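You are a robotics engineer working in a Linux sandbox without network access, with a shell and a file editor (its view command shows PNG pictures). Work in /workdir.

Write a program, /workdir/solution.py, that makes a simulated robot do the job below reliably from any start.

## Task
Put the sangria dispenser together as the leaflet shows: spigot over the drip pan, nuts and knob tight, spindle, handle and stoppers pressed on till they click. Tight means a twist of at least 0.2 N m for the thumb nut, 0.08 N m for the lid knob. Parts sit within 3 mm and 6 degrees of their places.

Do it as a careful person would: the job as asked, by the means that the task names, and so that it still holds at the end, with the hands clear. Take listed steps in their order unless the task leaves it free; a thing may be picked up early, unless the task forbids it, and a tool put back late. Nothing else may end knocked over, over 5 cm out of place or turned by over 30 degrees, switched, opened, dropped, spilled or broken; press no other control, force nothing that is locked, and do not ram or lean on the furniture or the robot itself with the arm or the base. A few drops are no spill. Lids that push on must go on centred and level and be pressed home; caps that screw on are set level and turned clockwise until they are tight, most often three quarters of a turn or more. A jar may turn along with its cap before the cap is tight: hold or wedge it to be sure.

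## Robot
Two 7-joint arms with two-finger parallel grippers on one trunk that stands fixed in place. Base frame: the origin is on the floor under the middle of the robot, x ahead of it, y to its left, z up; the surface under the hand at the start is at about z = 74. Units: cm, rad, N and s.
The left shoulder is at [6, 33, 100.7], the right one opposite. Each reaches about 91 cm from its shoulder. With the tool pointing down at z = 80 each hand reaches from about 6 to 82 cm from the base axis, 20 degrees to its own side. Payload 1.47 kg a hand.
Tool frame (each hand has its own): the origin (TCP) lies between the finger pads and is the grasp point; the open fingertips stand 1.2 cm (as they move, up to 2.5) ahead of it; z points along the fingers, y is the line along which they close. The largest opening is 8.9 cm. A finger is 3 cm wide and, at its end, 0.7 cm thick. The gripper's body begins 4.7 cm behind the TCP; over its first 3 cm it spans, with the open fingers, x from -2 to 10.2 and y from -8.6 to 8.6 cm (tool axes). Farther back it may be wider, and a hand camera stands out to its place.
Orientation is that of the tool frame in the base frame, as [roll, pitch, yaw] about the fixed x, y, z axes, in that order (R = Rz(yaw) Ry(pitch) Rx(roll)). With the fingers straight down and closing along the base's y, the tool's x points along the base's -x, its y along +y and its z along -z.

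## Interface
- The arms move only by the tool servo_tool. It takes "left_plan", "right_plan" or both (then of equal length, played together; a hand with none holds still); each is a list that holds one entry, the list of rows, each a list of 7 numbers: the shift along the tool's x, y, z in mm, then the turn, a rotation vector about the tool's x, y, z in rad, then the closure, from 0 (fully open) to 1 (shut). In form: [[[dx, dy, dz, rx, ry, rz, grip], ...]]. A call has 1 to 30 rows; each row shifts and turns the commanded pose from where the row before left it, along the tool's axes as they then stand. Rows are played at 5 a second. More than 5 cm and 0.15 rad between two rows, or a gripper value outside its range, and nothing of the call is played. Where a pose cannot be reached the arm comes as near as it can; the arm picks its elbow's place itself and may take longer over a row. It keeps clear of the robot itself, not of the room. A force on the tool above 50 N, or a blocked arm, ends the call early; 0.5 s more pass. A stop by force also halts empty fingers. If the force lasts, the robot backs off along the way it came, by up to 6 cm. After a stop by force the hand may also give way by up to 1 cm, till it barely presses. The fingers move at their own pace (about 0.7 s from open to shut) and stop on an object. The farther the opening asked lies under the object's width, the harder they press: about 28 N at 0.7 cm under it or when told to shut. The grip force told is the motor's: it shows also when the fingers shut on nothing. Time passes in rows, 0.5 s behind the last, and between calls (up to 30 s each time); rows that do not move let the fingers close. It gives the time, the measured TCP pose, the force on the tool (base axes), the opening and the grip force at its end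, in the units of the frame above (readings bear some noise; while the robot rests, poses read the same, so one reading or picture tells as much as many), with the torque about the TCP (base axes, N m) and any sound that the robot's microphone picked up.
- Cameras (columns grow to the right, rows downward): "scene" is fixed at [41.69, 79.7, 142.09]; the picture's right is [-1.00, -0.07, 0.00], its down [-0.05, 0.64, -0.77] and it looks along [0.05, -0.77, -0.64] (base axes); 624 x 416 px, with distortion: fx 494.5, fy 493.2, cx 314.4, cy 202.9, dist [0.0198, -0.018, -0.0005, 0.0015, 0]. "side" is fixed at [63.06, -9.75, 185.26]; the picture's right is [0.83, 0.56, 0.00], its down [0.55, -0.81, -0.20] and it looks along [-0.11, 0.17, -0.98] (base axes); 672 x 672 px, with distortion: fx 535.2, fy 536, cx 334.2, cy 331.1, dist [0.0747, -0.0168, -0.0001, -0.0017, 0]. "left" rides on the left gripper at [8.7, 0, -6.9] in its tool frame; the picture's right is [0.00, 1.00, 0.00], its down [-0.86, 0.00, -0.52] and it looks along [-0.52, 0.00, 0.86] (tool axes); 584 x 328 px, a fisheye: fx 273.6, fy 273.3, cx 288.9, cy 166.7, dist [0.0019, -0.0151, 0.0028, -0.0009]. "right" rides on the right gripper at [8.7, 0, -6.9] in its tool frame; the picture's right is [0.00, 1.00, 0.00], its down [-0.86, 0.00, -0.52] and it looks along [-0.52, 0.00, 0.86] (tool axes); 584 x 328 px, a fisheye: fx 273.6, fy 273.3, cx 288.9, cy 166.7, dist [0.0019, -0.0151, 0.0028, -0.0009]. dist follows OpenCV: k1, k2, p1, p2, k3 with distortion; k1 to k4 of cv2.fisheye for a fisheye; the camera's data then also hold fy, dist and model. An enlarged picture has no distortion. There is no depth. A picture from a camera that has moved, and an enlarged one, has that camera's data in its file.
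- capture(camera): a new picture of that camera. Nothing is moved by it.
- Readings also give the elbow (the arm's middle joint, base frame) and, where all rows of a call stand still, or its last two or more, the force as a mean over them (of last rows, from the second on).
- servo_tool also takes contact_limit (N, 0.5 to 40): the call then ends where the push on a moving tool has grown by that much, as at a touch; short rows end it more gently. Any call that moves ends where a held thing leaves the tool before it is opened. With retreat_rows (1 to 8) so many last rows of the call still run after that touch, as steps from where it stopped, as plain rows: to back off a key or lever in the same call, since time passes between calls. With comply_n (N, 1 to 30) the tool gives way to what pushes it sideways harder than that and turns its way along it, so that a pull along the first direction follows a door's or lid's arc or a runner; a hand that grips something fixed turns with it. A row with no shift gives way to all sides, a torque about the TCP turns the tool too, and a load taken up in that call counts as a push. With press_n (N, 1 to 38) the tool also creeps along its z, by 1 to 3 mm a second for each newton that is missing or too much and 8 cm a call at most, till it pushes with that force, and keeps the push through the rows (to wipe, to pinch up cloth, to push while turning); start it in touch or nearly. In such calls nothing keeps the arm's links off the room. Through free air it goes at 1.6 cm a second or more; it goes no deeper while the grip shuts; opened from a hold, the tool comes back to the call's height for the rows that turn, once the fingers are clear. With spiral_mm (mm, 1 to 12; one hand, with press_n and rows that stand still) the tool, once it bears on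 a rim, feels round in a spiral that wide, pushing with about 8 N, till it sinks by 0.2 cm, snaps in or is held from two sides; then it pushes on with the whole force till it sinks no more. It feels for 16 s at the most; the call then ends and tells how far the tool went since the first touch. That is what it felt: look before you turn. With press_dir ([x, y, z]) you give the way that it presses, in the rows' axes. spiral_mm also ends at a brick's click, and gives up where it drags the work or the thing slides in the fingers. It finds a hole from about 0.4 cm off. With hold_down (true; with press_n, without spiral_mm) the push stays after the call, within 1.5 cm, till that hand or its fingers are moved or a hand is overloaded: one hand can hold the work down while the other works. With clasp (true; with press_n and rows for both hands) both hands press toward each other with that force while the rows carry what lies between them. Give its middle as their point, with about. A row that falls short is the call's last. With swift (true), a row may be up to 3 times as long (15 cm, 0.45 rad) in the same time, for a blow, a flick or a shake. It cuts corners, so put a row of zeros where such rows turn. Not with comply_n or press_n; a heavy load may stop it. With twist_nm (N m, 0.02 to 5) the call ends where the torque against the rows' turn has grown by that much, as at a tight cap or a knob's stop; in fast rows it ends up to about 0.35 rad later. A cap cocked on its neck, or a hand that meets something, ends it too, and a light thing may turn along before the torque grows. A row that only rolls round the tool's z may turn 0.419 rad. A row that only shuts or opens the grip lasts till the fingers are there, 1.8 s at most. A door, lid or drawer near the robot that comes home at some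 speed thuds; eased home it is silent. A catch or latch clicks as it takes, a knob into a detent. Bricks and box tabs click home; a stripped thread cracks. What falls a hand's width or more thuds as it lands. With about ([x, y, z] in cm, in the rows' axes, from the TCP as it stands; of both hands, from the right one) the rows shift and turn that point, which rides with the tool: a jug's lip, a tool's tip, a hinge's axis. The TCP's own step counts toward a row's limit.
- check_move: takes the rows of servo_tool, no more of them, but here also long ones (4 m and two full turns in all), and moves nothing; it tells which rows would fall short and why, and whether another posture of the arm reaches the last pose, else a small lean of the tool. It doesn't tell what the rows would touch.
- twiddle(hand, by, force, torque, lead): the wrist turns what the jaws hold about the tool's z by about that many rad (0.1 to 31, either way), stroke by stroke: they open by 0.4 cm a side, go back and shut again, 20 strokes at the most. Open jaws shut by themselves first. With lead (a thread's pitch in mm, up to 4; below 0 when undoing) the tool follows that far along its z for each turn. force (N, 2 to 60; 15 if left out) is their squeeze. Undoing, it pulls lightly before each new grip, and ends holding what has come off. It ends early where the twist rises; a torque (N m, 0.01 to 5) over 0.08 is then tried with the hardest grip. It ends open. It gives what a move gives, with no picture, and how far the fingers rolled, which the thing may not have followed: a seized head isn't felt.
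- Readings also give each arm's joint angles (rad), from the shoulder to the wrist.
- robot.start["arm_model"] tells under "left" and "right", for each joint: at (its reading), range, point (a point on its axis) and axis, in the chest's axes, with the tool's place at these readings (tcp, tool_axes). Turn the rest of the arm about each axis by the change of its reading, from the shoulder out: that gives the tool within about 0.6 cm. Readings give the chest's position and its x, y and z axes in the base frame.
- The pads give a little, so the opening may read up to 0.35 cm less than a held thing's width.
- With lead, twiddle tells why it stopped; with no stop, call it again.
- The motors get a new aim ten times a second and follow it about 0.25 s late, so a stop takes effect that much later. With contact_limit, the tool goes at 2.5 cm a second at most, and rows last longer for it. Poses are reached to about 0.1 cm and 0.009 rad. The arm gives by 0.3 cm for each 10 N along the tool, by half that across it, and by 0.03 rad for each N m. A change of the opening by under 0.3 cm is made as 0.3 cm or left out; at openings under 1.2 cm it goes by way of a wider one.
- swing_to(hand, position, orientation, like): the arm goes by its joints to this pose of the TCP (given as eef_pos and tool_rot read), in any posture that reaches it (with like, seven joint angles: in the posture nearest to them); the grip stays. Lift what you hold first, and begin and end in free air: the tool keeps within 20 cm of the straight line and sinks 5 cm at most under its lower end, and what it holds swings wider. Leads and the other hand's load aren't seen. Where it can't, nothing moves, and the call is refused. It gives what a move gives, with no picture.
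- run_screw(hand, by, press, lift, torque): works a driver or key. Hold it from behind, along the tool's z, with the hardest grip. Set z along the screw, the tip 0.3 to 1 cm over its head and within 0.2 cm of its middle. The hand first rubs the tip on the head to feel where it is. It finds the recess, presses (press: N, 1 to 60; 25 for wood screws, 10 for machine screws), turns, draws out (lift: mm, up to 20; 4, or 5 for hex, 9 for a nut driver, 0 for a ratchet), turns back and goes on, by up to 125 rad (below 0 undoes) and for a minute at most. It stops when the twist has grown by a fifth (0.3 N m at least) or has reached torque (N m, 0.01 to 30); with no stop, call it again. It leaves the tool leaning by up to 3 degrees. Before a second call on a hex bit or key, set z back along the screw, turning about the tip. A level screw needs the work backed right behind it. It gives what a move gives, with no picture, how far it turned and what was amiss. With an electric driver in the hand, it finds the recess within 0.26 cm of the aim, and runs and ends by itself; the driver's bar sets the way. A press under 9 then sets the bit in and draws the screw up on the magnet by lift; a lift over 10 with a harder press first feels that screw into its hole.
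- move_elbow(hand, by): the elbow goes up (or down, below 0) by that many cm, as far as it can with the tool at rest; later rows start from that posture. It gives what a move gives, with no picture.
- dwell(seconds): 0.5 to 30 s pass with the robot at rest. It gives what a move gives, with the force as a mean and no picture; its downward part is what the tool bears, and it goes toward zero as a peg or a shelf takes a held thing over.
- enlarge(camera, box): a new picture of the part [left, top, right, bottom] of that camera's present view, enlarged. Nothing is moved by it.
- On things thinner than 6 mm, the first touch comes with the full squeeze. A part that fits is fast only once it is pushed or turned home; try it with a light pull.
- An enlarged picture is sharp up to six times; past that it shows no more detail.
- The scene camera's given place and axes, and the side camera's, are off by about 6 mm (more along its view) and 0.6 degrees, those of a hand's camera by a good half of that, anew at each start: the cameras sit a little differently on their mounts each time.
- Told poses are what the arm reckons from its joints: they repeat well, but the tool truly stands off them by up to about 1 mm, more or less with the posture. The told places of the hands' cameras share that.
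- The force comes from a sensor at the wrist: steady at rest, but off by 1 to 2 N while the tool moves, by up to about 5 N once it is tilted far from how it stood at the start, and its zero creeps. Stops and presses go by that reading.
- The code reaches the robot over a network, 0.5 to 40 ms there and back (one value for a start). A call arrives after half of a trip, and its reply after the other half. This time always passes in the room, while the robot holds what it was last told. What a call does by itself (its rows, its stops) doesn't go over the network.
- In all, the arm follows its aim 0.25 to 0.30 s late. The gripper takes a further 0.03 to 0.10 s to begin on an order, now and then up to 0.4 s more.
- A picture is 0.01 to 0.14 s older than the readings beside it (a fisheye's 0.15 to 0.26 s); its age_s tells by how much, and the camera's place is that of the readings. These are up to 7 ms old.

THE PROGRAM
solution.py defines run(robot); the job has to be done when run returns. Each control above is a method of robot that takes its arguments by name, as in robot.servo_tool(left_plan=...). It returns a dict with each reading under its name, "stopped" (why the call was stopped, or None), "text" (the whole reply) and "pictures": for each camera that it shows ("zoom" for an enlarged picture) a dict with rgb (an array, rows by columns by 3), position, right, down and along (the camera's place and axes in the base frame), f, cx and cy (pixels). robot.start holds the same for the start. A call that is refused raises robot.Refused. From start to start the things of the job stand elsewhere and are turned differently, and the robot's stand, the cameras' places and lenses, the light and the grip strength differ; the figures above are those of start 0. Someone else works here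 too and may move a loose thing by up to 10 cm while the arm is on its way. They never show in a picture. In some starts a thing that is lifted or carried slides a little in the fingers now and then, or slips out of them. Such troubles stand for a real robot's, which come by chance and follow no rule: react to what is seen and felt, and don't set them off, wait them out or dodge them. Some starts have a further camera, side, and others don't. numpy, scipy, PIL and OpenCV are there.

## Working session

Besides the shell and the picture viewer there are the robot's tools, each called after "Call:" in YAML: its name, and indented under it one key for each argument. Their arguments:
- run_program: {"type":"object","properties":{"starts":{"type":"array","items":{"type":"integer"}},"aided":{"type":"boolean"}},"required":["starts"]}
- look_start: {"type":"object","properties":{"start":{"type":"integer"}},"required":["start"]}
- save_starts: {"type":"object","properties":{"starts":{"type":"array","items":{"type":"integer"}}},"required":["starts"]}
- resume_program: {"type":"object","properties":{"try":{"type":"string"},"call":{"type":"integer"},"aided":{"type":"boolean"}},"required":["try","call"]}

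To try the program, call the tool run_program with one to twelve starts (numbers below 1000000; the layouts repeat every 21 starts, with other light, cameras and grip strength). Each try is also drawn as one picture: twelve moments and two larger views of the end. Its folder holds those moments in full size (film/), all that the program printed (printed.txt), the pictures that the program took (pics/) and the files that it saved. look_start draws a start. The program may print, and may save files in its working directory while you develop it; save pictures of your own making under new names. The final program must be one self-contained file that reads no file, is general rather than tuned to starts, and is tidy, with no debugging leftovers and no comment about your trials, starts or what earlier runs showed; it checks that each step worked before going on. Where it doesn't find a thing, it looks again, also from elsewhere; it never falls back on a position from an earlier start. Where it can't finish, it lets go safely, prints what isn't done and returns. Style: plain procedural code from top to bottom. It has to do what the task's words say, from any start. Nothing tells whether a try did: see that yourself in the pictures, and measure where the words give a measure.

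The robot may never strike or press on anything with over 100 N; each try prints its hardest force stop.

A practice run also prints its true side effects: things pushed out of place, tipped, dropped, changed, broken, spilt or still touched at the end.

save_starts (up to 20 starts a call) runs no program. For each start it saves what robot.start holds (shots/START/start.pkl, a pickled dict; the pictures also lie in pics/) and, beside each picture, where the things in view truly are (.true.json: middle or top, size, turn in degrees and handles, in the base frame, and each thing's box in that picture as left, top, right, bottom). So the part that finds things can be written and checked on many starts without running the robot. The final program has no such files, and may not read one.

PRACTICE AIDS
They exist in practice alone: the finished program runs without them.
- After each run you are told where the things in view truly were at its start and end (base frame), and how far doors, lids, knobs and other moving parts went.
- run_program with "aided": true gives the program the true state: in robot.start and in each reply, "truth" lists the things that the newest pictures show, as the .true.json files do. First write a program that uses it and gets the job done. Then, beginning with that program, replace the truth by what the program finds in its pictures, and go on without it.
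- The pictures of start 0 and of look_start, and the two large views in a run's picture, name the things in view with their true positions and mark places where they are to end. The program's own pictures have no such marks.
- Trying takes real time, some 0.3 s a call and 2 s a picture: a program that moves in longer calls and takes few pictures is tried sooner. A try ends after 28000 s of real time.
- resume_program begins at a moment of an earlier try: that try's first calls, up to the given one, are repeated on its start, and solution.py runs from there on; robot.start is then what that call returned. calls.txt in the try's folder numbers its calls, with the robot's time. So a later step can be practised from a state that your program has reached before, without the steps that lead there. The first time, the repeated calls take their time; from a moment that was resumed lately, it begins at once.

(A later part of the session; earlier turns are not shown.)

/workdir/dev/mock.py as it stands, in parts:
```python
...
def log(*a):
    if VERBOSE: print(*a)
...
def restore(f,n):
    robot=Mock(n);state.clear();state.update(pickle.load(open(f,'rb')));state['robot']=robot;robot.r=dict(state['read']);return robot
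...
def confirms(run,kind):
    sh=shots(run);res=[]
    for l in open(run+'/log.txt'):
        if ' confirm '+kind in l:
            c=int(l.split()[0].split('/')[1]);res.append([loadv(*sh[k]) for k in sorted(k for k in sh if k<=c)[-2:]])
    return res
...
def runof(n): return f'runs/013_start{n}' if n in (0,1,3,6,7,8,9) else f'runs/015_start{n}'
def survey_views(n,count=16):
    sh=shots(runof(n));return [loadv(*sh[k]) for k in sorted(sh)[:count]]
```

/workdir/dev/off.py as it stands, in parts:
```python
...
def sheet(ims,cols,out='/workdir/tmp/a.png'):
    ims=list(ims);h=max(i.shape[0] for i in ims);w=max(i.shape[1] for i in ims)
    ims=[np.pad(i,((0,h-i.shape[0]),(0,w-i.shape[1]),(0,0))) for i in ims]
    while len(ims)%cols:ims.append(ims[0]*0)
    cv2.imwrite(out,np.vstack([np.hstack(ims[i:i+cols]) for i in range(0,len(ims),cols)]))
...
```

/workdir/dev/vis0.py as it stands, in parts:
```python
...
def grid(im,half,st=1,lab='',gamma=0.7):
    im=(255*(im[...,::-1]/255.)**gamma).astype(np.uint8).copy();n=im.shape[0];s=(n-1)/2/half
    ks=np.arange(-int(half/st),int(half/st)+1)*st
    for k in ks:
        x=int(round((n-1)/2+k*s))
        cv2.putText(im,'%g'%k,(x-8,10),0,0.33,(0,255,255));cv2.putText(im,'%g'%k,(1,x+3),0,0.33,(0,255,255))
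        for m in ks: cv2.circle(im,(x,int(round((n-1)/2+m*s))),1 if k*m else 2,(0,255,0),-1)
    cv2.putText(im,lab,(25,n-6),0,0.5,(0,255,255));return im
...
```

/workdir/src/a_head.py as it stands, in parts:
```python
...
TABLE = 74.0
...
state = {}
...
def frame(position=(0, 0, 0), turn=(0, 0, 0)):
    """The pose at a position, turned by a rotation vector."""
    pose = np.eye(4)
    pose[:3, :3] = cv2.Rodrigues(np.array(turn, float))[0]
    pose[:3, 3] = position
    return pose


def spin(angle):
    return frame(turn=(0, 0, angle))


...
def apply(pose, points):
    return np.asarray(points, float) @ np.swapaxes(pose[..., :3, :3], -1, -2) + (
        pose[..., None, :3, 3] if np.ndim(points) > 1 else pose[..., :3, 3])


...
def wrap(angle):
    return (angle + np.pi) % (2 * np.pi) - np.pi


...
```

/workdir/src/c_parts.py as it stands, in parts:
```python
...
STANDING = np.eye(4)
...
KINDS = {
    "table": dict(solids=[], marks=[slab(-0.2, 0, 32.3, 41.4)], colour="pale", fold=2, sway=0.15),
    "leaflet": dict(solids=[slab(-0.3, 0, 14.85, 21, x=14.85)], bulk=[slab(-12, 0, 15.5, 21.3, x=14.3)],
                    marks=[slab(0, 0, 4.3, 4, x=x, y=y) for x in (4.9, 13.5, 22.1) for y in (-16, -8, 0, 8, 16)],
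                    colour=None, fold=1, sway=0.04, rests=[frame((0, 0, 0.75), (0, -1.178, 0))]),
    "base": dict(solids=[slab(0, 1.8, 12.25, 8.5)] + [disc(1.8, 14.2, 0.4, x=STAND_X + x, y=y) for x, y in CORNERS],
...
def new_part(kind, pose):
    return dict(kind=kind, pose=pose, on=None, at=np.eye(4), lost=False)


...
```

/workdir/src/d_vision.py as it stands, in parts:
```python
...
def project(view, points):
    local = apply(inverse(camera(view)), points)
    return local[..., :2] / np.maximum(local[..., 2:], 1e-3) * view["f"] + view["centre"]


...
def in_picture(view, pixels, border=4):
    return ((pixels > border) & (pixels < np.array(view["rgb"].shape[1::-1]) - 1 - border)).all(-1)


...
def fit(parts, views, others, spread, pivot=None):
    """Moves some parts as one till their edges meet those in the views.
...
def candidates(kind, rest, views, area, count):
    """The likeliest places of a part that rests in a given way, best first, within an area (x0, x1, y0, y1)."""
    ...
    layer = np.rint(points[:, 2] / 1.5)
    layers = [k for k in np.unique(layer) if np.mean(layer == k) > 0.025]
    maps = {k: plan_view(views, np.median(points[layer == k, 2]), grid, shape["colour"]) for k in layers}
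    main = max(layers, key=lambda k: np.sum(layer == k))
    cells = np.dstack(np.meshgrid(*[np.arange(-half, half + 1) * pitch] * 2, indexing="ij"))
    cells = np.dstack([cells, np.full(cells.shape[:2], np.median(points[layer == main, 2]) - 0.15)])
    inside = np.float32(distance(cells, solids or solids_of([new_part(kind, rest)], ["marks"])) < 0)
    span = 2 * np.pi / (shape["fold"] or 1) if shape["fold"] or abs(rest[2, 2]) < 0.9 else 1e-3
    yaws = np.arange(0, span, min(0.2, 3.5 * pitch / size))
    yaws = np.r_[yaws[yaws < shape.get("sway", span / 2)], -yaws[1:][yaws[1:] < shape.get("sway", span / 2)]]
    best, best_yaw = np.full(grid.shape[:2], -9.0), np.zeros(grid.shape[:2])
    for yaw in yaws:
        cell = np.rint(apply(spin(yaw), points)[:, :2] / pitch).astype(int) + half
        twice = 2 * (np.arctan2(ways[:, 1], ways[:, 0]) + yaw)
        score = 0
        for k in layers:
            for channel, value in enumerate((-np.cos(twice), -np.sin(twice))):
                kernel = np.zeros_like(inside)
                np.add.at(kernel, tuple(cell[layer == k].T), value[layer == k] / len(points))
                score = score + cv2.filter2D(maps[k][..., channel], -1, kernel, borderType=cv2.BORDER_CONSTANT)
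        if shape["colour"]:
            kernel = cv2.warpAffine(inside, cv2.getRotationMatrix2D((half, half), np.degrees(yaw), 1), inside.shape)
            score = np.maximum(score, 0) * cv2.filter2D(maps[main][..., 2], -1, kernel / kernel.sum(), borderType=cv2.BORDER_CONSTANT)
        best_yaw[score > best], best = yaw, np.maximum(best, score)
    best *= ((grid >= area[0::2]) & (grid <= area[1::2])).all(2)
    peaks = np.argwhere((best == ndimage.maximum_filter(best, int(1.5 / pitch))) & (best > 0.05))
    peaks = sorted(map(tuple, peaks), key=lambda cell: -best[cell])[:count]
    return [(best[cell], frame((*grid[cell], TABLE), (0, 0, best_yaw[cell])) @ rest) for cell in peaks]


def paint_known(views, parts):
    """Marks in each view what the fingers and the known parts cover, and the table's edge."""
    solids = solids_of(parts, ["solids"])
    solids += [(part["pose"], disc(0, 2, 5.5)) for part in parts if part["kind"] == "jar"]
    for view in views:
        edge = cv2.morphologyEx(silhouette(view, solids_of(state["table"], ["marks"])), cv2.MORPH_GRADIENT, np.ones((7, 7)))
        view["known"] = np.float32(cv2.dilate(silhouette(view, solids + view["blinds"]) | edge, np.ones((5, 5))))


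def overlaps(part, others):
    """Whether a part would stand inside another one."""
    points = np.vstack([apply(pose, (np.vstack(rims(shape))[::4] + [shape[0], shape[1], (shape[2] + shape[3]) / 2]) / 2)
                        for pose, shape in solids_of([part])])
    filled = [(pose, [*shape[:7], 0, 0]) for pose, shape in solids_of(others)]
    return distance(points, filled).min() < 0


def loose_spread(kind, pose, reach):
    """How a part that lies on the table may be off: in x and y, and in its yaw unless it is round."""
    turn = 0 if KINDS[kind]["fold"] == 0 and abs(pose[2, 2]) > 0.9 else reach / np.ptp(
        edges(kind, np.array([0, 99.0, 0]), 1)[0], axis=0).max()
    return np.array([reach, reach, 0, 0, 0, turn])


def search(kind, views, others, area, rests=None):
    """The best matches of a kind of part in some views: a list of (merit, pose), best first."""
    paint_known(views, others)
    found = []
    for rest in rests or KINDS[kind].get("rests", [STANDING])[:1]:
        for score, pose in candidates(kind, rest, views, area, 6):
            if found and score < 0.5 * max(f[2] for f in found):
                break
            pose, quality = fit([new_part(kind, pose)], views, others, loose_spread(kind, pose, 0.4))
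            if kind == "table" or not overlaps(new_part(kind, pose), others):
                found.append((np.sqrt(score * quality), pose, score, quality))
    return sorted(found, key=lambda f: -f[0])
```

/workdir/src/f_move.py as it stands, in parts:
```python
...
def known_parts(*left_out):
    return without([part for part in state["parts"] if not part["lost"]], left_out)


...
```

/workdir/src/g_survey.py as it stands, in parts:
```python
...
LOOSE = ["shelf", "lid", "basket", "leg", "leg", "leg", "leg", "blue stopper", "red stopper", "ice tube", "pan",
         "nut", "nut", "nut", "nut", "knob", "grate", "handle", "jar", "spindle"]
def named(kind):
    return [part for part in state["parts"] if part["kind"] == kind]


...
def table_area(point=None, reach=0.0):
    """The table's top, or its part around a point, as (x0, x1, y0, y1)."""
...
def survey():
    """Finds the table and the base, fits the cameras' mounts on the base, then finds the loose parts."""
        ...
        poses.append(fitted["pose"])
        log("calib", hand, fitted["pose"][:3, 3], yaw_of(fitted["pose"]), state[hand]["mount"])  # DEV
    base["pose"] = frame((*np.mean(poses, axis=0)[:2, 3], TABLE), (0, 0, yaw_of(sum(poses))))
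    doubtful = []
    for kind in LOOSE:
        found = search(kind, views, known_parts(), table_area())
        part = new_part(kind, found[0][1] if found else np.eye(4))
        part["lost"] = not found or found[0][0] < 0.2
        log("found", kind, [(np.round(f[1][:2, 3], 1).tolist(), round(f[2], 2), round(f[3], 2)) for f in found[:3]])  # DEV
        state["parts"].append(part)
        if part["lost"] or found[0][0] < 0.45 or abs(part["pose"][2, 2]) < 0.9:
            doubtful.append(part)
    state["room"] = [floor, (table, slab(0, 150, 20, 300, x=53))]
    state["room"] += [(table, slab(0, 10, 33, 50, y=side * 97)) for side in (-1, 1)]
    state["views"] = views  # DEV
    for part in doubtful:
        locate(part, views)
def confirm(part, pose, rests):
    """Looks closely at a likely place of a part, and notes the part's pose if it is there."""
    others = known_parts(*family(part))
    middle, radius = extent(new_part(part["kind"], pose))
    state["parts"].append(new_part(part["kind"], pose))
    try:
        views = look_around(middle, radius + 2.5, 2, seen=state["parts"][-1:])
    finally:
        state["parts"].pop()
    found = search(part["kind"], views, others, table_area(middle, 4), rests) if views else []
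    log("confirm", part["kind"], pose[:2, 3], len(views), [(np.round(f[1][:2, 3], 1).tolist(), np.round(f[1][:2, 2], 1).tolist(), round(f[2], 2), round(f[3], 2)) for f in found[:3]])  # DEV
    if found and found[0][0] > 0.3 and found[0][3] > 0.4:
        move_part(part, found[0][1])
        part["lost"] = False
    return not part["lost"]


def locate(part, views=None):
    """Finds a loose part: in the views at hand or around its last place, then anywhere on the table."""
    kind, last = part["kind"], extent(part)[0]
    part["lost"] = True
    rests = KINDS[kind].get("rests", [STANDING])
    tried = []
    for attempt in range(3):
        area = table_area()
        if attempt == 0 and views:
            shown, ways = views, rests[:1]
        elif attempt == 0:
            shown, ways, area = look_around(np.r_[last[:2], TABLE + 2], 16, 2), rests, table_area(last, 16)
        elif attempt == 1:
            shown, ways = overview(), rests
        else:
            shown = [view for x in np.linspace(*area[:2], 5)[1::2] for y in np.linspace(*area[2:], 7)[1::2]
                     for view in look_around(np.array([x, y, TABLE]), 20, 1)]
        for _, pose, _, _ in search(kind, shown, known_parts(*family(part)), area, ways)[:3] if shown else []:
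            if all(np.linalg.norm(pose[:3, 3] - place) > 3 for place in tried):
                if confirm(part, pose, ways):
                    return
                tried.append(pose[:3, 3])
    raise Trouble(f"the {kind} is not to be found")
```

Call:
run_program:
  starts: [14,16,17,18,19]

```text
start 14: the program ran to its end; ended at 169 s after 105 calls; force stops 0; side effects: none; picture: runs/018_start14/film.png
truly, at the start (base frame, cm): dispenser base middle [55.7, -7.6, 81.1], turned -92.0 degrees; wooden leg middle [63.5, 19.8, 78.7], turned -113.0 degrees; wooden leg middle [62.1, 28.2, 78.7], turned -163.0 degrees; wooden leg middle [47.6, 29.2, 78.7], turned 93.0 degrees; wooden leg middle [73.2, 20.0, 78.7], turned 22.0 degrees; wooden shelf middle [49.3, 14.0, 74.7], turned -94.0 degrees; drip pan middle [41.4, -26.0, 74.8], turned 177.0 degrees; drip grate middle [53.4, -30.9, 74.8], turned 95.0 degrees; dispenser jar middle [70.1, 10.3, 82.0], turned -90.0 degrees; ice tube middle [73.8, -33.2, 80.1], turned 92.0 degrees; fruit basket middle [62.5, -46.1, 80.1], turned 148.0 degrees; wooden lid middle [87.2, -25.8, 75.5], turned 157.0 degrees; thumb nut middle [46.4, -42.2, 74.7], turned -3.0 degrees; thumb nut middle [62.5, -22.4, 74.7], turned -167.0 degrees; thumb nut middle [68.1, -21.8, 74.7], turned 29.0 degrees; thumb nut middle [73.6, -21.6, 74.7], turned -112.0 degrees
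truly, at the end (base frame, cm): dispenser base middle [55.7, -7.6, 81.1], turned -92.0 degrees; wooden leg middle [63.5, 19.8, 78.7], turned -113.0 degrees; wooden leg middle [62.1, 28.2, 78.7], turned -163.0 degrees; wooden leg middle [47.6, 29.2, 78.7], turned 93.0 degrees; wooden leg middle [73.2, 20.0, 78.7], turned 22.0 degrees; wooden shelf middle [49.3, 14.0, 74.7], turned -94.0 degrees; drip pan middle [41.4, -26.0, 74.8], turned 177.0 degrees; drip grate middle [53.4, -30.9, 74.8], turned 95.0 degrees; dispenser jar middle [70.1, 10.3, 82.0], turned -90.0 degrees; ice tube middle [73.8, -33.2, 80.1], turned 92.0 degrees; fruit basket middle [62.5, -46.1, 80.1], turned 148.0 degrees; wooden lid middle [87.2, -25.8, 75.5], turned 157.0 degrees; thumb nut middle [46.4, -42.2, 74.7], turned -3.0 degrees; thumb nut middle [62.5, -22.4, 74.7], turned -167.0 degrees; thumb nut middle [68.1, -21.8, 74.7], turned 29.0 degrees; thumb nut middle [73.6, -21.6, 74.7], turned -112.0 degrees
 File "solution.py", line 1650, in run
    survey()
    ~~~~~~^^
  File "solution.py", line 984, in survey
    locate(part, views)
    ~~~~~~^^^^^^^^^^^^^
  File "solution.py", line 1026, in locate
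    raise Trouble(f"the {kind} is not to be found")
<run_path>.Trouble: the handle is not to be found

clock 169.1 real 377 cpu 65

start 16: the program ran to its end; ended at 135 s after 63 calls; force stops 0; side effects: none; picture: runs/018_start16/film.png
truly, at the start (base frame, cm): dispenser base middle [59.8, -4.5, 81.1], turned -82.0 degrees; wooden leg middle [41.4, 1.2, 78.7], turned 94.0 degrees; wooden leg middle [41.2, 32.1, 78.7], turned 72.0 degrees; wooden leg middle [61.3, 31.6, 78.7], turned 117.0 degrees; wooden leg middle [72.7, 27.2, 78.7], turned -163.0 degrees; wooden shelf middle [49.3, 16.7, 74.7], turned -94.0 degrees; drip pan middle [44.7, -24.7, 74.8], turned -178.0 degrees; drip grate middle [55.3, -23.9, 74.8], turned -79.0 degrees; dispenser jar middle [71.6, 15.9, 82.0], turned -93.0 degrees; ice tube middle [89.4, -29.2, 80.1], turned -124.0 degrees; fruit basket middle [78.1, -28.6, 80.1], turned 16.0 degrees; wooden lid middle [88.1, -16.5, 75.5], turned 94.0 degrees; thumb nut middle [37.9, -33.7, 74.7], turned 87.0 degrees; thumb nut middle [64.1, -26.3, 74.7], turned 93.0 degrees; thumb nut middle [70.3, -23.1, 74.7], turned -178.0 degrees; thumb nut middle [47.6, -40.1, 74.7], turned -42.0 degrees
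truly, at the end (base frame, cm): dispenser base middle [59.8, -4.5, 81.1], turned -82.0 degrees; wooden leg middle [41.4, 1.2, 78.7], turned 94.0 degrees; wooden leg middle [41.2, 32.1, 78.7], turned 72.0 degrees; wooden leg middle [61.3, 31.6, 78.7], turned 117.0 degrees; wooden leg middle [72.7, 27.2, 78.7], turned -163.0 degrees; wooden shelf middle [49.3, 16.7, 74.7], turned -94.0 degrees; drip pan middle [44.7, -24.7, 74.8], turned -178.0 degrees; drip grate middle [55.3, -23.9, 74.8], turned -79.0 degrees; dispenser jar middle [71.6, 15.9, 82.0], turned -93.0 degrees; ice tube middle [89.4, -29.2, 80.1], turned -124.0 degrees; fruit basket middle [78.1, -28.6, 80.1], turned 16.0 degrees; wooden lid middle [88.1, -16.5, 75.5], turned 94.0 degrees; thumb nut middle [37.9, -33.7, 74.7], turned 87.0 degrees; thumb nut middle [64.1, -26.3, 74.7], turned 93.0 degrees; thumb nut middle [70.3, -23.1, 74.7], turned -178.0 degrees; thumb nut middle [47.6, -40.1, 74.7], turned -42.0 degrees
clock 135.2 real 296 cpu 72

start 17: the program ran to its end; ended at 141 s after 66 calls; force stops 0; side effects: none; picture: runs/018_start17/film.png
truly, at the start (base frame, cm): dispenser base middle [54.1, 1.2, 81.1], turned 91.0 degrees; wooden leg middle [36.9, 12.0, 78.7], turned -155.0 degrees; wooden leg middle [69.7, 37.3, 78.7], turned 126.0 degrees; wooden leg middle [70.9, 30.7, 78.7], turned -79.0 degrees; wooden leg middle [70.2, 5.6, 78.7], turned -5.0 degrees; wooden shelf middle [48.2, 26.5, 74.7], turned -100.0 degrees; drip pan middle [42.7, -14.4, 74.8], turned -89.0 degrees; drip grate middle [81.4, -38.2, 74.8], turned -119.0 degrees; dispenser jar middle [71.5, 21.0, 82.0], turned -89.0 degrees; ice tube middle [73.8, -28.5, 80.1], turned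 68.0 degrees; fruit basket middle [64.3, -34.6, 80.1], turned -125.0 degrees; wooden lid middle [76.5, -16.1, 75.5], turned -93.0 degrees; thumb nut middle [57.1, -15.3, 74.7], turned 139.0 degrees; thumb nut middle [47.2, -31.1, 74.7], turned -59.0 degrees; thumb nut middle [51.5, -12.7, 74.7], turned -78.0 degrees; thumb nut middle [46.7, -36.8, 74.7], turned -131.0 degrees
truly, at the end (base frame, cm): dispenser base middle [54.1, 1.2, 81.1], turned 91.0 degrees; wooden leg middle [36.9, 12.0, 78.7], turned -155.0 degrees; wooden leg middle [69.7, 37.3, 78.7], turned 126.0 degrees; wooden leg middle [70.9, 30.7, 78.7], turned -79.0 degrees; wooden leg middle [70.2, 5.6, 78.7], turned -5.0 degrees; wooden shelf middle [48.2, 26.5, 74.7], turned -100.0 degrees; drip pan middle [42.7, -14.4, 74.8], turned -89.0 degrees; drip grate middle [81.4, -38.2, 74.8], turned -119.0 degrees; dispenser jar middle [71.5, 21.0, 82.0], turned -89.0 degrees; ice tube middle [73.8, -28.5, 80.1], turned 68.0 degrees; fruit basket middle [64.3, -34.6, 80.1], turned -125.0 degrees; wooden lid middle [76.5, -16.1, 75.5], turned -93.0 degrees; thumb nut middle [57.1, -15.3, 74.7], turned 139.0 degrees; thumb nut middle [47.2, -31.1, 74.7], turned -59.0 degrees; thumb nut middle [51.5, -12.7, 74.7], turned -78.0 degrees; thumb nut middle [46.7, -36.8, 74.7], turned -131.0 degrees
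clock 141.0 real 309 cpu 69

start 18: the program ran to its end; ended at 163 s after 78 calls; force stops 0; side effects: none; picture: runs/018_start18/film.png
truly, at the start (base frame, cm): dispenser base middle [59.9, -3.9, 81.1], turned -93.0 degrees; wooden leg middle [51.0, 35.3, 78.7], turned -134.0 degrees; wooden leg middle [37.6, 34.4, 78.7], turned -172.0 degrees; wooden leg middle [65.0, 33.6, 78.7], turned 27.0 degrees; wooden leg middle [77.4, 7.6, 78.7], turned 70.0 degrees; wooden shelf middle [48.3, 20.9, 74.7], turned -103.0 degrees; drip pan middle [41.5, -22.5, 74.8], turned -71.0 degrees; drip grate middle [53.8, -17.6, 74.8], turned 178.0 degrees; dispenser jar middle [70.1, 18.6, 82.0], turned -99.0 degrees; ice tube middle [76.1, -24.7, 80.1], turned -159.0 degrees; fruit basket middle [72.7, -33.5, 80.1], turned -158.0 degrees; wooden lid middle [87.5, -19.3, 75.5], turned 96.0 degrees; thumb nut middle [58.9, -30.8, 74.7], turned 128.0 degrees; thumb nut middle [51.9, -33.2, 74.7], turned -6.0 degrees; thumb nut middle [40.1, -11.8, 74.7], turned 0.0 degrees; thumb nut middle [54.3, -39.9, 74.7], turned 49.0 degrees
truly, at the end (base frame, cm): dispenser base middle [59.9, -3.9, 81.1], turned -93.0 degrees; wooden leg middle [51.0, 35.3, 78.7], turned -134.0 degrees; wooden leg middle [37.6, 34.4, 78.7], turned -172.0 degrees; wooden leg middle [65.0, 33.6, 78.7], turned 27.0 degrees; wooden leg middle [77.4, 7.6, 78.7], turned 70.0 degrees; wooden shelf middle [48.3, 20.9, 74.7], turned -103.0 degrees; drip pan middle [41.5, -22.5, 74.8], turned -71.0 degrees; drip grate middle [53.8, -17.6, 74.8], turned 178.0 degrees; dispenser jar middle [70.1, 18.6, 82.0], turned -99.0 degrees; ice tube middle [76.1, -24.7, 80.1], turned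 -159.0 degrees; fruit basket middle [72.7, -33.5, 80.1], turned -158.0 degrees; wooden lid middle [87.5, -19.3, 75.5], turned 96.0 degrees; thumb nut middle [58.9, -30.8, 74.7], turned 128.0 degrees; thumb nut middle [51.9, -33.2, 74.7], turned -6.0 degrees; thumb nut middle [40.1, -11.8, 74.7], turned 0.0 degrees; thumb nut middle [54.3, -39.9, 74.7], turned 49.0 degrees
clock 163.1 real 312 cpu 74

start 19: the program ran to its end; ended at 136 s after 63 calls; force stops 0; side effects: none; picture: runs/018_start19/film.png
truly, at the start (base frame, cm): dispenser base middle [57.7, 0.8, 81.1], turned -90.0 degrees; wooden leg middle [43.4, 33.7, 78.7], turned 100.0 degrees; wooden leg middle [52.2, 39.5, 78.7], turned -16.0 degrees; wooden leg middle [37.7, 40.3, 78.7], turned -84.0 degrees; wooden leg middle [64.4, 36.8, 78.7], turned 28.0 degrees; wooden shelf middle [48.1, 19.4, 74.7], turned -91.0 degrees; drip pan middle [40.9, -15.5, 74.8], turned -152.0 degrees; drip grate middle [52.1, -19.8, 74.8], turned -101.0 degrees; dispenser jar middle [71.1, 25.2, 82.0], turned -89.0 degrees; ice tube middle [61.8, -22.0, 80.1], turned -171.0 degrees; fruit basket middle [77.3, -28.2, 80.1], turned -106.0 degrees; wooden lid middle [80.4, -15.0, 75.5], turned 87.0 degrees; thumb nut middle [60.7, -36.2, 74.7], turned -105.0 degrees; thumb nut middle [38.6, -29.3, 74.7], turned 34.0 degrees; thumb nut middle [39.1, 0.1, 74.7], turned 173.0 degrees; thumb nut middle [45.7, -34.4, 74.7], turned -112.0 degrees
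truly, at the end (base frame, cm): dispenser base middle [57.7, 0.8, 81.1], turned -90.0 degrees; wooden leg middle [43.4, 33.7, 78.7], turned 100.0 degrees; wooden leg middle [52.2, 39.5, 78.7], turned -16.0 degrees; wooden leg middle [37.7, 40.3, 78.7], turned -84.0 degrees; wooden leg middle [64.4, 36.8, 78.7], turned 28.0 degrees; wooden shelf middle [48.1, 19.4, 74.7], turned -91.0 degrees; drip pan middle [40.9, -15.5, 74.8], turned -152.0 degrees; drip grate middle [52.1, -19.8, 74.8], turned -101.0 degrees; dispenser jar middle [71.1, 25.2, 82.0], turned -89.0 degrees; ice tube middle [61.8, -22.0, 80.1], turned -171.0 degrees; fruit basket middle [77.3, -28.2, 80.1], turned -106.0 degrees; wooden lid middle [80.4, -15.0, 75.5], turned 87.0 degrees; thumb nut middle [60.7, -36.2, 74.7], turned -105.0 degrees; thumb nut middle [38.6, -29.3, 74.7], turned 34.0 degrees; thumb nut middle [39.1, 0.1, 74.7], turned 173.0 degrees; thumb nut middle [45.7, -34.4, 74.7], turned -112.0 degrees
clock 135.6 real 301 cpu 71
```

```bash
cd /workdir && sed -i "s|def runof(n): .*|def runof(n): return f'runs/013_start{n}' if n in (0,1,3,6,7,8,9) else f'runs/018_start{n}' if n in (14,16,17,18,19) else f'runs/015_start{n}'|" dev/mock.py; grep -h "handle" runs/018_start14/log.txt | cut -c1-260; grep -h confirm runs/018_start1[6-9]/log.txt | sed 's/np.float64//g' | cut -c1-170; cat > tmp/t15.py <<'E'
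exec(open('dev/mock.py').read())
restore(runof(14)+'/survey.pkl',14);V=survey_views(14,16);ims=[]
P=np.array([34.8,-16.8,74.9])
for v in V:
    c=project(v,P[None])[0]
    if in_picture(v,c,40): c=c.astype(int);ims.append(cv2.resize(v['raw'][c[1]-40:c[1]+40,c[0]-40:c[0]+40,::-1],None,fx=3,fy=3))
sheet(ims,6)
E
python tmp/t15.py
```

```text
68/43 found handle [([36.7, -15.4], np.float64(0.1), 0.46)]
114/55 confirm handle [ 36.724 -15.366] 2 [([36.8, -18.7], [-0.6, 0.8], np.float64(0.21), 0.3)]
138/78 confirm handle [ 36.784 -18.569] 2 [([36.7, -18.8], [-0.6, 0.8], np.float64(0.23), 0.36), ([36.0, -16.5], [-0.8, -0.6], np.float64(0.17), 0.4), ([35.3, -16.4], [0.0, 0.0], np.float64(0.16), 0.39)]
150/86 confirm handle [ 36.964 -47.678] 2 []
<run_path>.Trouble: the handle is not to be found
107/50 confirm handle [ 58.926 -36.258] 2 [([58.9, -36.4], [1.0, 0.3], (0.3), 0.57), ([63.3, -35.1], [-0.9, -0.3], (0.26), 0.4), ([57.9, -36.7], [1.0, 0.3], (0.18), 0.38)
124/57 confirm jar [74.6   15.654] 2 [([74.6, 15.6], [0.0, -0.0], (0.39), 0.52)]
135/63 confirm spindle [39.952 -4.92 ] 2 [([41.4, -7.1], [-1.0, 0.2], (0.24), 0.52), ([40.8, -5.7], [-0.0, -1.0], (0.19), 0.25), ([39.4, -6.7], [0.7, 0.7], (0.18), 0.23)]
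109/51 confirm handle [38.528 -4.158] 2 [([34.6, -5.4], [0.9, 0.3], (0.27), 0.6), ([38.9, -3.9], [-0.9, -0.3], (0.25), 0.43)]
126/58 confirm jar [74.503 21.177] 2 [([74.4, 21.2], [-0.0, 0.0], (0.37), 0.57)]
141/66 confirm spindle [75.818 -2.68 ] 2 [([76.2, -2.3], [-0.7, 0.7], (0.23), 0.57), ([75.0, -2.5], [0.8, 0.6], (0.18), 0.24), ([74.4, -0.9], [0.9, 0.4], (0.17), 0.23)]
108/50 confirm leg [77.494  7.619] 2 [([77.5, 7.6], [-0.0, 0.0], (0.63), 0.62)]
120/57 confirm knob [76.711 31.108] 2 [([76.7, 31.2], [-0.0, -0.0], (0.59), 0.43)]
131/64 confirm handle [ 69.784 -23.299] 2 [([67.4, -26.5], [0.6, 0.8], (0.28), 0.67), ([69.8, -22.4], [-0.4, -0.9], (0.25), 0.35), ([66.8, -27.3], [0.6, 0.8], (0.18), 0.3
148/71 confirm jar [72.856 18.15 ] 2 [([72.8, 18.2], [-0.0, -0.0], (0.38), 0.53)]
163/78 confirm spindle [ 59.82 -38.18] 2 [([60.8, -38.6], [-0.3, -0.9], (0.24), 0.66), ([61.5, -39.4], [-0.9, 0.4], (0.2), 0.22), ([59.9, -39.1], [1.0, -0.2], (0.2), 0.21
105/49 confirm handle [ 62.358 -15.476] 2 [([62.4, -15.5], [-0.6, 0.8], (0.27), 0.6)]
120/56 confirm jar [73.948 25.155] 2 [([74.0, 25.2], [-0.0, -0.0], (0.36), 0.53)]
136/63 confirm spindle [ 65.565 -14.502] 2 [([65.5, -14.5], [0.9, 0.3], (0.24), 0.61), ([66.0, -13.7], [0.3, -0.9], (0.19), 0.18), ([65.9, -13.2], [0.9, -0.2], (0.13), 0.
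```

View /workdir/tmp/a.png

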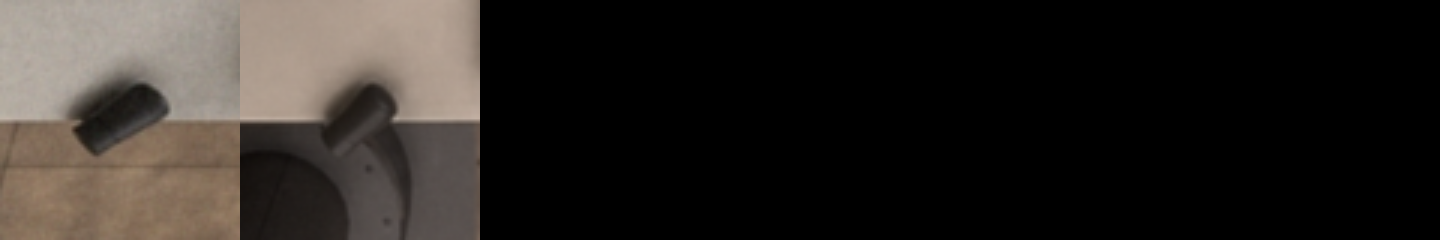

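```bash
cd /workdir && python - <<'E'
s=open('src/d_vision.py').read()
a=s.index('def search(')
s=s[:a]+'''def search(kind, views, others, area, rests=None):
    """The best matches of a kind of part in some views, best first, as (merit, pose, share of edges seen)."""
    paint_known(views, others)
    found = []
    for rest in rests or KINDS[kind].get("rests", [STANDING])[:1]:
        likely = candidates(kind, rest, views, area, 6)
        for score, place in likely:
            if found and score < 0.5 * likely[0][0]:
                break
            poses = [place @ spin(angle) @ rest for angle in ((0, np.pi) if abs(rest[2, 2]) < 0.9 and kind in LOOSE else (0,))]
            pose, quality = max((fit([new_part(kind, pose)], views, others, loose_spread(kind, pose, 0.4))
                                 for pose in poses), key=lambda fitted: fitted[1])
            if kind == "table" or not overlaps(new_part(kind, pose), others):
                found.append((np.sqrt(score * quality), pose, quality))
    return sorted(found, key=lambda match: -match[0])
'''
s=s.replace('frame((*grid[cell], TABLE), (0, 0, best_yaw[cell])) @ rest) for cell','frame((*grid[cell], TABLE), (0, 0, best_yaw[cell]))) for cell')
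open('src/d_vision.py','w').write(s)
s=open('src/g_survey.py').read()
s=s.replace('round(f[2], 2), round(f[3], 2)) for f','round(float(f[0]), 2), round(f[2], 2)) for f').replace('found[0][3] > 0.4','found[0][2] > 0.38').replace('found[0][0] > 0.3 and','found[0][0] > 0.27 and').replace('for _, pose, _, _ in search','for _, pose, _ in search')
open('src/g_survey.py','w').write(s)
E
cat > tmp/t16.py <<'E'
exec(open('dev/mock.py').read())
import re
for n in map(int,sys.argv[1:]):
  restore(runof(n)+'/survey.pkl',n)
  for p in state['parts']:p['at']=np.eye(4)
  for kind in ('handle','spindle'):
    L=[l for l in open(runof(n)+'/log.txt') if ' confirm '+kind in l]
    for l,V in zip(L,confirms(runof(n),kind)):
        xy=np.array(re.search(r'\[(.*?)\]',l).group(1).split(),float)
        f=search(kind,V,known_parts(*named(kind)),table_area(np.r_[xy,74],5),KINDS[kind]['rests'])
        print(n,kind,[(np.round(x[1][:2,3],1).tolist(),np.round(x[1][:2,2],1).tolist(),round(float(x[0]),2),round(x[2],2)) for x in f[:2]],flush=True)
E
(python tmp/t16.py 0 1 2 3 4 5 6 7 8 9 > tmp/o1.txt 2>&1 &) ; python tmp/t16.py 10 11 12 13 14 15 16 17 18 19 > tmp/o2.txt 2>&1; sleep 5; cat tmp/o1.txt tmp/o2.txt
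```

```text
0 handle [([67.9, 6.7], [0.8, -0.6], 0.45, 0.63), ([68.1, 6.9], [0.8, -0.6], 0.34, 0.51)]
0 spindle [([52.8, -14.7], [-0.5, -0.8], 0.35, 0.55), ([52.8, -14.8], [0.0, 0.0], 0.25, 0.21)]
1 handle [([70.3, -26.6], [-0.9, 0.5], 0.44, 0.6), ([66.3, -24.2], [0.9, -0.5], 0.27, 0.33)]
1 spindle [([39.1, 0.4], [0.2, -1.0], 0.36, 0.54), ([41.2, -0.4], [-1.0, -0.2], 0.24, 0.29)]
2 handle [([53.4, -23.6], [-0.1, -1.0], 0.41, 0.59), ([52.7, -28.1], [0.1, 1.0], 0.26, 0.33)]
2 spindle [([47.4, 2.9], [-0.9, 0.3], 0.37, 0.47), ([46.1, 2.8], [-0.0, -0.0], 0.27, 0.29)]
3 handle [([68.8, 6.6], [0.9, 0.4], 0.45, 0.56), ([70.6, 7.4], [-0.9, -0.4], 0.24, 0.3)]
3 spindle [([56.1, -26.6], [-0.0, 0.0], 0.24, 0.25), ([58.5, -24.6], [-0.5, -0.9], 0.22, 0.25)]
4 handle [([71.9, -3.2], [0.1, 1.0], 0.41, 0.56), ([72.3, 1.4], [-0.1, -1.0], 0.28, 0.37)]
4 spindle [([71.8, -38.4], [-0.0, -0.0], 0.29, 0.3), ([72.1, -37.4], [0.1, -1.0], 0.26, 0.3)]
5 handle [([67.2, -16.8], [1.0, -0.1], 0.41, 0.57), ([71.7, -17.3], [-1.0, 0.1], 0.3, 0.39)]
5 spindle [([77.7, -16.7], [-1.0, 0.1], 0.4, 0.59), ([75.2, -16.1], [0.0, 0.0], 0.27, 0.29)]
6 handle [([56.1, -20.4], [1.0, 0.2], 0.46, 0.64), ([60.7, -19.4], [-1.0, -0.2], 0.35, 0.43)]
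6 spindle [([39.1, -2.8], [0.1, 1.0], 0.38, 0.63), ([39.2, -1.8], [0.0, 0.0], 0.23, 0.28)]
7 handle [([80.0, -35.4], [-0.9, 0.3], 0.36, 0.55), ([80.8, -35.5], [-0.9, 0.3], 0.29, 0.43)]
7 spindle [([77.6, -3.0], [-0.7, -0.6], 0.35, 0.61), ([76.2, -4.8], [-0.0, 0.0], 0.26, 0.29)]
8 handle [([44.9, -42.9], [-0.2, 1.0], 0.45, 0.57), ([43.9, -38.4], [0.2, -1.0], 0.31, 0.41)]
8 spindle [([60.5, -28.9], [-0.9, 0.4], 0.33, 0.52), ([59.7, -28.1], [-0.0, 0.0], 0.21, 0.25)]
9 handle [([64.5, -16.2], [-0.9, 0.5], 0.44, 0.56), ([60.5, -14.0], [0.9, -0.5], 0.29, 0.36)]
9 spindle [([49.9, -23.8], [0.5, -0.8], 0.36, 0.62), ([50.6, -24.6], [-0.0, -0.0], 0.26, 0.27)]
10 handle [([67.6, -35.2], [0.1, 1.0], 0.42, 0.66), ([67.9, -33.3], [-0.0, -0.0], 0.29, 0.34)]
10 spindle [([71.7, -36.4], [0.7, 0.7], 0.34, 0.55), ([73.3, -34.1], [0.0, -0.0], 0.27, 0.29)]
11 handle [([61.1, -37.0], [0.5, -0.8], 0.37, 0.56), ([61.7, -38.0], [0.0, 0.0], 0.28, 0.28)]
11 spindle [([71.6, -9.8], [-0.6, 0.7], 0.32, 0.52), ([70.8, -7.4], [-0.0, -0.0], 0.25, 0.26)]
12 handle [([74.1, 9.5], [-0.2, 1.0], 0.4, 0.54), ([74.0, 11.4], [-0.0, 0.0], 0.28, 0.35)]
12 spindle [([33.7, -4.6], [-0.1, 1.0], 0.43, 0.59), ([33.7, -2.1], [0.0, -0.0], 0.24, 0.31)]
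13 handle [([55.7, -28.4], [0.2, -1.0], 0.35, 0.57), ([56.4, -29.7], [0.0, -0.0], 0.28, 0.28)]
13 spindle [([56.9, 38.2], [1.0, -0.1], 0.14, 0.15), ([57.5, 35.5], [-0.0, -0.0], 0.14, 0.15)]
13 spindle [([46.4, 32.0], [-0.8, 0.5], 0.16, 0.19), ([41.8, 37.8], [-1.0, -0.2], 0.15, 0.15)]
13 spindle [([49.5, -7.5], [-0.0, 0.0], 0.11, 0.14), ([49.7, -6.6], [-0.0, 0.0], 0.11, 0.14)]
13 spindle [([47.1, -38.7], [0.9, 0.4], 0.32, 0.54), ([50.4, -37.6], [-0.0, -0.0], 0.21, 0.22)]
14 handle [([34.0, -15.0], [0.6, -0.8], 0.29, 0.39), ([35.9, -17.3], [-0.0, 0.0], 0.17, 0.26)]
14 handle [([33.7, -15.3], [0.7, -0.7], 0.36, 0.56), ([35.8, -16.2], [-0.8, -0.6], 0.27, 0.42)]
14 handle []
15 handle [([52.3, -53.0], [-1.0, 0.0], 0.37, 0.61), ([50.4, -52.9], [1.0, -0.0], 0.3, 0.44)]
15 spindle [([74.0, -6.6], [-0.9, 0.2], 0.31, 0.43), ([71.5, -5.8], [-0.0, -0.0], 0.27, 0.32)]
16 handle [([58.9, -36.4], [1.0, 0.3], 0.42, 0.57), ([63.3, -35.1], [-0.9, -0.3], 0.31, 0.4)]
16 spindle [([41.4, -7.1], [-1.0, 0.1], 0.34, 0.52), ([40.3, -6.8], [0.0, -0.0], 0.26, 0.34)]
17 handle [([34.6, -5.4], [0.9, 0.3], 0.39, 0.6), ([39.0, -4.0], [-1.0, -0.3], 0.32, 0.41)]
17 spindle [([76.2, -2.3], [-0.7, 0.7], 0.35, 0.57), ([75.2, -1.9], [-0.0, -0.0], 0.21, 0.23)]
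18 handle [([67.4, -26.5], [0.6, 0.8], 0.44, 0.68), ([68.0, -25.7], [0.5, 0.9], 0.31, 0.36)]
18 spindle [([60.8, -38.6], [-0.3, -0.9], 0.41, 0.66), ([61.0, -38.9], [0.0, 0.0], 0.29, 0.26)]
19 handle [([62.4, -15.5], [-0.6, 0.8], 0.39, 0.6), ([61.3, -13.8], [-0.0, 0.0], 0.29, 0.27)]
19 spindle [([65.5, -14.5], [0.9, 0.3], 0.37, 0.61), ([66.5, -14.2], [0.0, -0.0], 0.25, 0.28)]
```

```bash
cd /workdir && python - <<'E'
s=open('src/d_vision.py').read()
a=s.index('    best, best_yaw = np.full');b=s.index('def paint_known')
s=s[:a]+'''    scores = []
    for yaw in yaws:
        cell = np.rint(apply(spin(yaw), points)[:, :2] / pitch).astype(int) + half
        twice = 2 * (np.arctan2(ways[:, 1], ways[:, 0]) + yaw)
        score = 0
        for k in layers:
            for channel, value in enumerate((-np.cos(twice), -np.sin(twice))):
                kernel = np.zeros_like(inside)
                np.add.at(kernel, tuple(cell[layer == k].T), value[layer == k] / len(points))
                score = score + cv2.filter2D(maps[k][..., channel], -1, kernel, borderType=cv2.BORDER_CONSTANT)
        if shape["colour"]:
            kernel = cv2.warpAffine(inside, cv2.getRotationMatrix2D((half, half), np.degrees(yaw), 1), inside.shape)
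            score = np.maximum(score, 0) * cv2.filter2D(maps[main][..., 2], -1, kernel / kernel.sum())
        scores.append(score)
    scores = np.array(scores) * ((grid >= area[0::2]) & (grid <= area[1::2])).all(2)
    found = []
    while len(found) < count and scores.max() > 0.05:
        k, i, j = np.unravel_index(scores.argmax(), scores.shape)
        found.append((scores[k, i, j], frame((*grid[i, j], TABLE), (0, 0, yaws[k])) @ rest))
        near, alike = int(1.2 / pitch), np.abs(wrap((yaws - yaws[k]) * 2 * np.pi / span)) < 0.7
        scores[alike, max(i - near, 0):i + near, max(j - near, 0):j + near] = 0
    return found


'''+s[b:]
s=s.replace('''    yaws = np.arange(0, span, min(0.2, 3.5 * pitch / size))
    yaws = np.r_[yaws[yaws < shape.get("sway", span / 2)], -yaws[1:][yaws[1:] < shape.get("sway", span / 2)]]
''','''    yaws = np.arange(0, shape.get("sway", span / 2), min(0.2, 3.5 * pitch / size))
    yaws = np.r_[yaws, -yaws[1:]]
''')
a=s.index('        likely = candidates(');b=s.index('            if kind == "table" or')
s=s[:a]+'''        likely = candidates(kind, rest, views, area, 10 if abs(rest[2, 2]) < 0.3 else 5)
        for score, pose in likely:
            if found and score < 0.5 * likely[0][0]:
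                break
            pose, quality = fit([new_part(kind, pose)], views, others, loose_spread(kind, pose, 0.4))
'''+s[b:]
open('src/d_vision.py','w').write(s)
E
(python tmp/t16.py 0 1 2 3 4 5 6 7 8 9 > tmp/o1.txt 2>&1 &) ; python tmp/t16.py 10 11 12 13 14 15 16 17 18 19 > tmp/o2.txt 2>&1; sleep 8; cat tmp/o1.txt tmp/o2.txt | sed 's/\[(\[//; s/[][(),]//g' | awk '{printf "%s%s", $0, (NR%2?" | ":"\n")}'
```

```text
0 handle 67.9 6.7 0.8 -0.6 0.45 0.63 72.0 4.5 -0.8 0.5 0.28 0.34 | 0 spindle 52.8 -14.7 -0.5 -0.8 0.35 0.55 52.8 -14.8 0.0 0.0 0.25 0.21
1 handle 70.3 -26.6 -0.9 0.5 0.44 0.6 71.2 -26.9 -0.9 0.5 0.28 0.41 | 1 spindle 39.1 0.4 0.2 -1.0 0.36 0.54 41.2 -0.4 -1.0 -0.2 0.24 0.29
2 handle 53.4 -23.6 -0.1 -1.0 0.41 0.59 52.7 -28.1 0.1 1.0 0.26 0.33 | 2 spindle 47.4 2.9 -0.9 0.3 0.37 0.47 46.1 2.8 -0.0 -0.0 0.27 0.29
3 handle 68.8 6.6 0.9 0.4 0.45 0.56 73.1 8.3 -0.9 -0.3 0.3 0.35 | 3 spindle 56.1 -26.3 0.8 -0.6 0.29 0.54 56.1 -26.6 -0.0 0.0 0.24 0.25
4 handle 71.9 -3.2 0.1 1.0 0.41 0.56 72.3 1.4 -0.1 -1.0 0.28 0.37 | 4 spindle 71.8 -38.4 -0.0 -0.0 0.29 0.3 72.1 -37.4 0.1 -1.0 0.26 0.3
5 handle 67.2 -16.8 1.0 -0.1 0.41 0.57 71.7 -17.3 -1.0 0.1 0.3 0.39 | 5 spindle 77.7 -16.7 -1.0 0.1 0.4 0.59 75.2 -16.1 0.0 0.0 0.27 0.29
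6 handle 56.1 -20.4 1.0 0.2 0.46 0.64 60.7 -19.4 -1.0 -0.2 0.35 0.43 | 6 spindle 39.1 -2.8 0.1 1.0 0.38 0.63 39.2 -1.8 0.0 0.0 0.23 0.28
7 handle 80.0 -35.4 -0.9 0.3 0.36 0.55 80.8 -35.6 -0.9 0.3 0.28 0.43 | 7 spindle 77.6 -3.0 -0.7 -0.6 0.35 0.61 76.2 -4.8 -0.0 0.0 0.26 0.29
8 handle 44.9 -42.9 -0.2 1.0 0.45 0.57 43.9 -38.4 0.2 -1.0 0.31 0.41 | 8 spindle 60.5 -28.9 -0.9 0.4 0.33 0.52 59.7 -28.1 -0.0 0.0 0.21 0.25
9 handle 64.5 -16.2 -0.9 0.5 0.44 0.56 60.5 -14.0 0.9 -0.5 0.29 0.36 | 9 spindle 49.9 -23.8 0.5 -0.8 0.36 0.62 50.6 -24.6 -0.0 -0.0 0.26 0.27
10 handle 67.6 -35.2 0.1 1.0 0.42 0.66 67.9 -33.3 -0.0 -0.0 0.29 0.34 | 10 spindle 71.7 -36.4 0.7 0.7 0.34 0.55 73.7 -33.3 0.0 -0.0 0.27 0.25
11 handle 61.1 -37.0 0.5 -0.8 0.37 0.56 61.7 -38.0 0.0 0.0 0.28 0.28 | 11 spindle 71.6 -9.8 -0.6 0.7 0.32 0.52 70.8 -7.4 -0.0 -0.0 0.25 0.26
12 handle 74.1 9.5 -0.2 1.0 0.4 0.54 74.0 11.4 -0.0 0.0 0.28 0.35 | 12 spindle 33.7 -4.6 -0.1 1.0 0.43 0.59 33.7 -2.1 0.0 -0.0 0.24 0.31
13 handle 55.7 -28.4 0.2 -1.0 0.35 0.57 56.4 -29.7 0.0 -0.0 0.28 0.28 | 13 spindle 56.9 38.2 1.0 -0.1 0.14 0.15 58.6 34.5 -1.0 0.1 0.14 0.13
13 spindle 41.8 37.8 -1.0 -0.2 0.15 0.15 40.2 38.1 1.0 -0.1 0.14 0.16 | 13 spindle 49.5 -7.5 -0.0 0.0 0.11 0.14 51.2 -3.0 0.0 -0.0 0.09 0.09
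13 spindle 47.1 -38.7 0.9 0.4 0.32 0.54 50.4 -37.6 -0.0 -0.0 0.21 0.22 | 14 handle 33.7 -15.3 0.7 -0.7 0.3 0.56 36.7 -18.7 -0.6 0.8 0.25 0.29
14 handle 33.7 -15.3 0.7 -0.7 0.36 0.56 36.6 -18.7 -0.6 0.8 0.28 0.36 | 14 handle 
15 handle 52.3 -53.0 -1.0 0.0 0.36 0.61 53.4 -53.3 -1.0 0.1 0.27 0.38 | 15 spindle 74.0 -6.6 -0.9 0.2 0.31 0.43 71.5 -5.8 -0.0 -0.0 0.27 0.32
16 handle 58.9 -36.4 1.0 0.3 0.42 0.57 63.3 -35.1 -0.9 -0.3 0.31 0.4 | 16 spindle 41.4 -7.1 -1.0 0.1 0.34 0.52 40.3 -6.8 0.0 -0.0 0.26 0.34
17 handle 34.6 -5.4 0.9 0.3 0.39 0.6 39.0 -4.0 -1.0 -0.3 0.32 0.41 | 17 spindle 76.2 -2.3 -0.7 0.7 0.35 0.57 76.8 -0.1 -0.6 -0.7 0.22 0.28
18 handle 67.4 -26.5 0.6 0.8 0.44 0.68 69.9 -22.6 -0.5 -0.9 0.31 0.36 | 18 spindle 60.8 -38.6 -0.3 -0.9 0.41 0.66 61.0 -38.9 0.0 0.0 0.29 0.26
19 handle 62.4 -15.5 -0.6 0.8 0.39 0.6 61.3 -13.8 -0.0 0.0 0.29 0.27 | 19 spindle 65.5 -14.5 0.9 0.3 0.37 0.61 66.5 -14.2 0.0 -0.0 0.25 0.28
```

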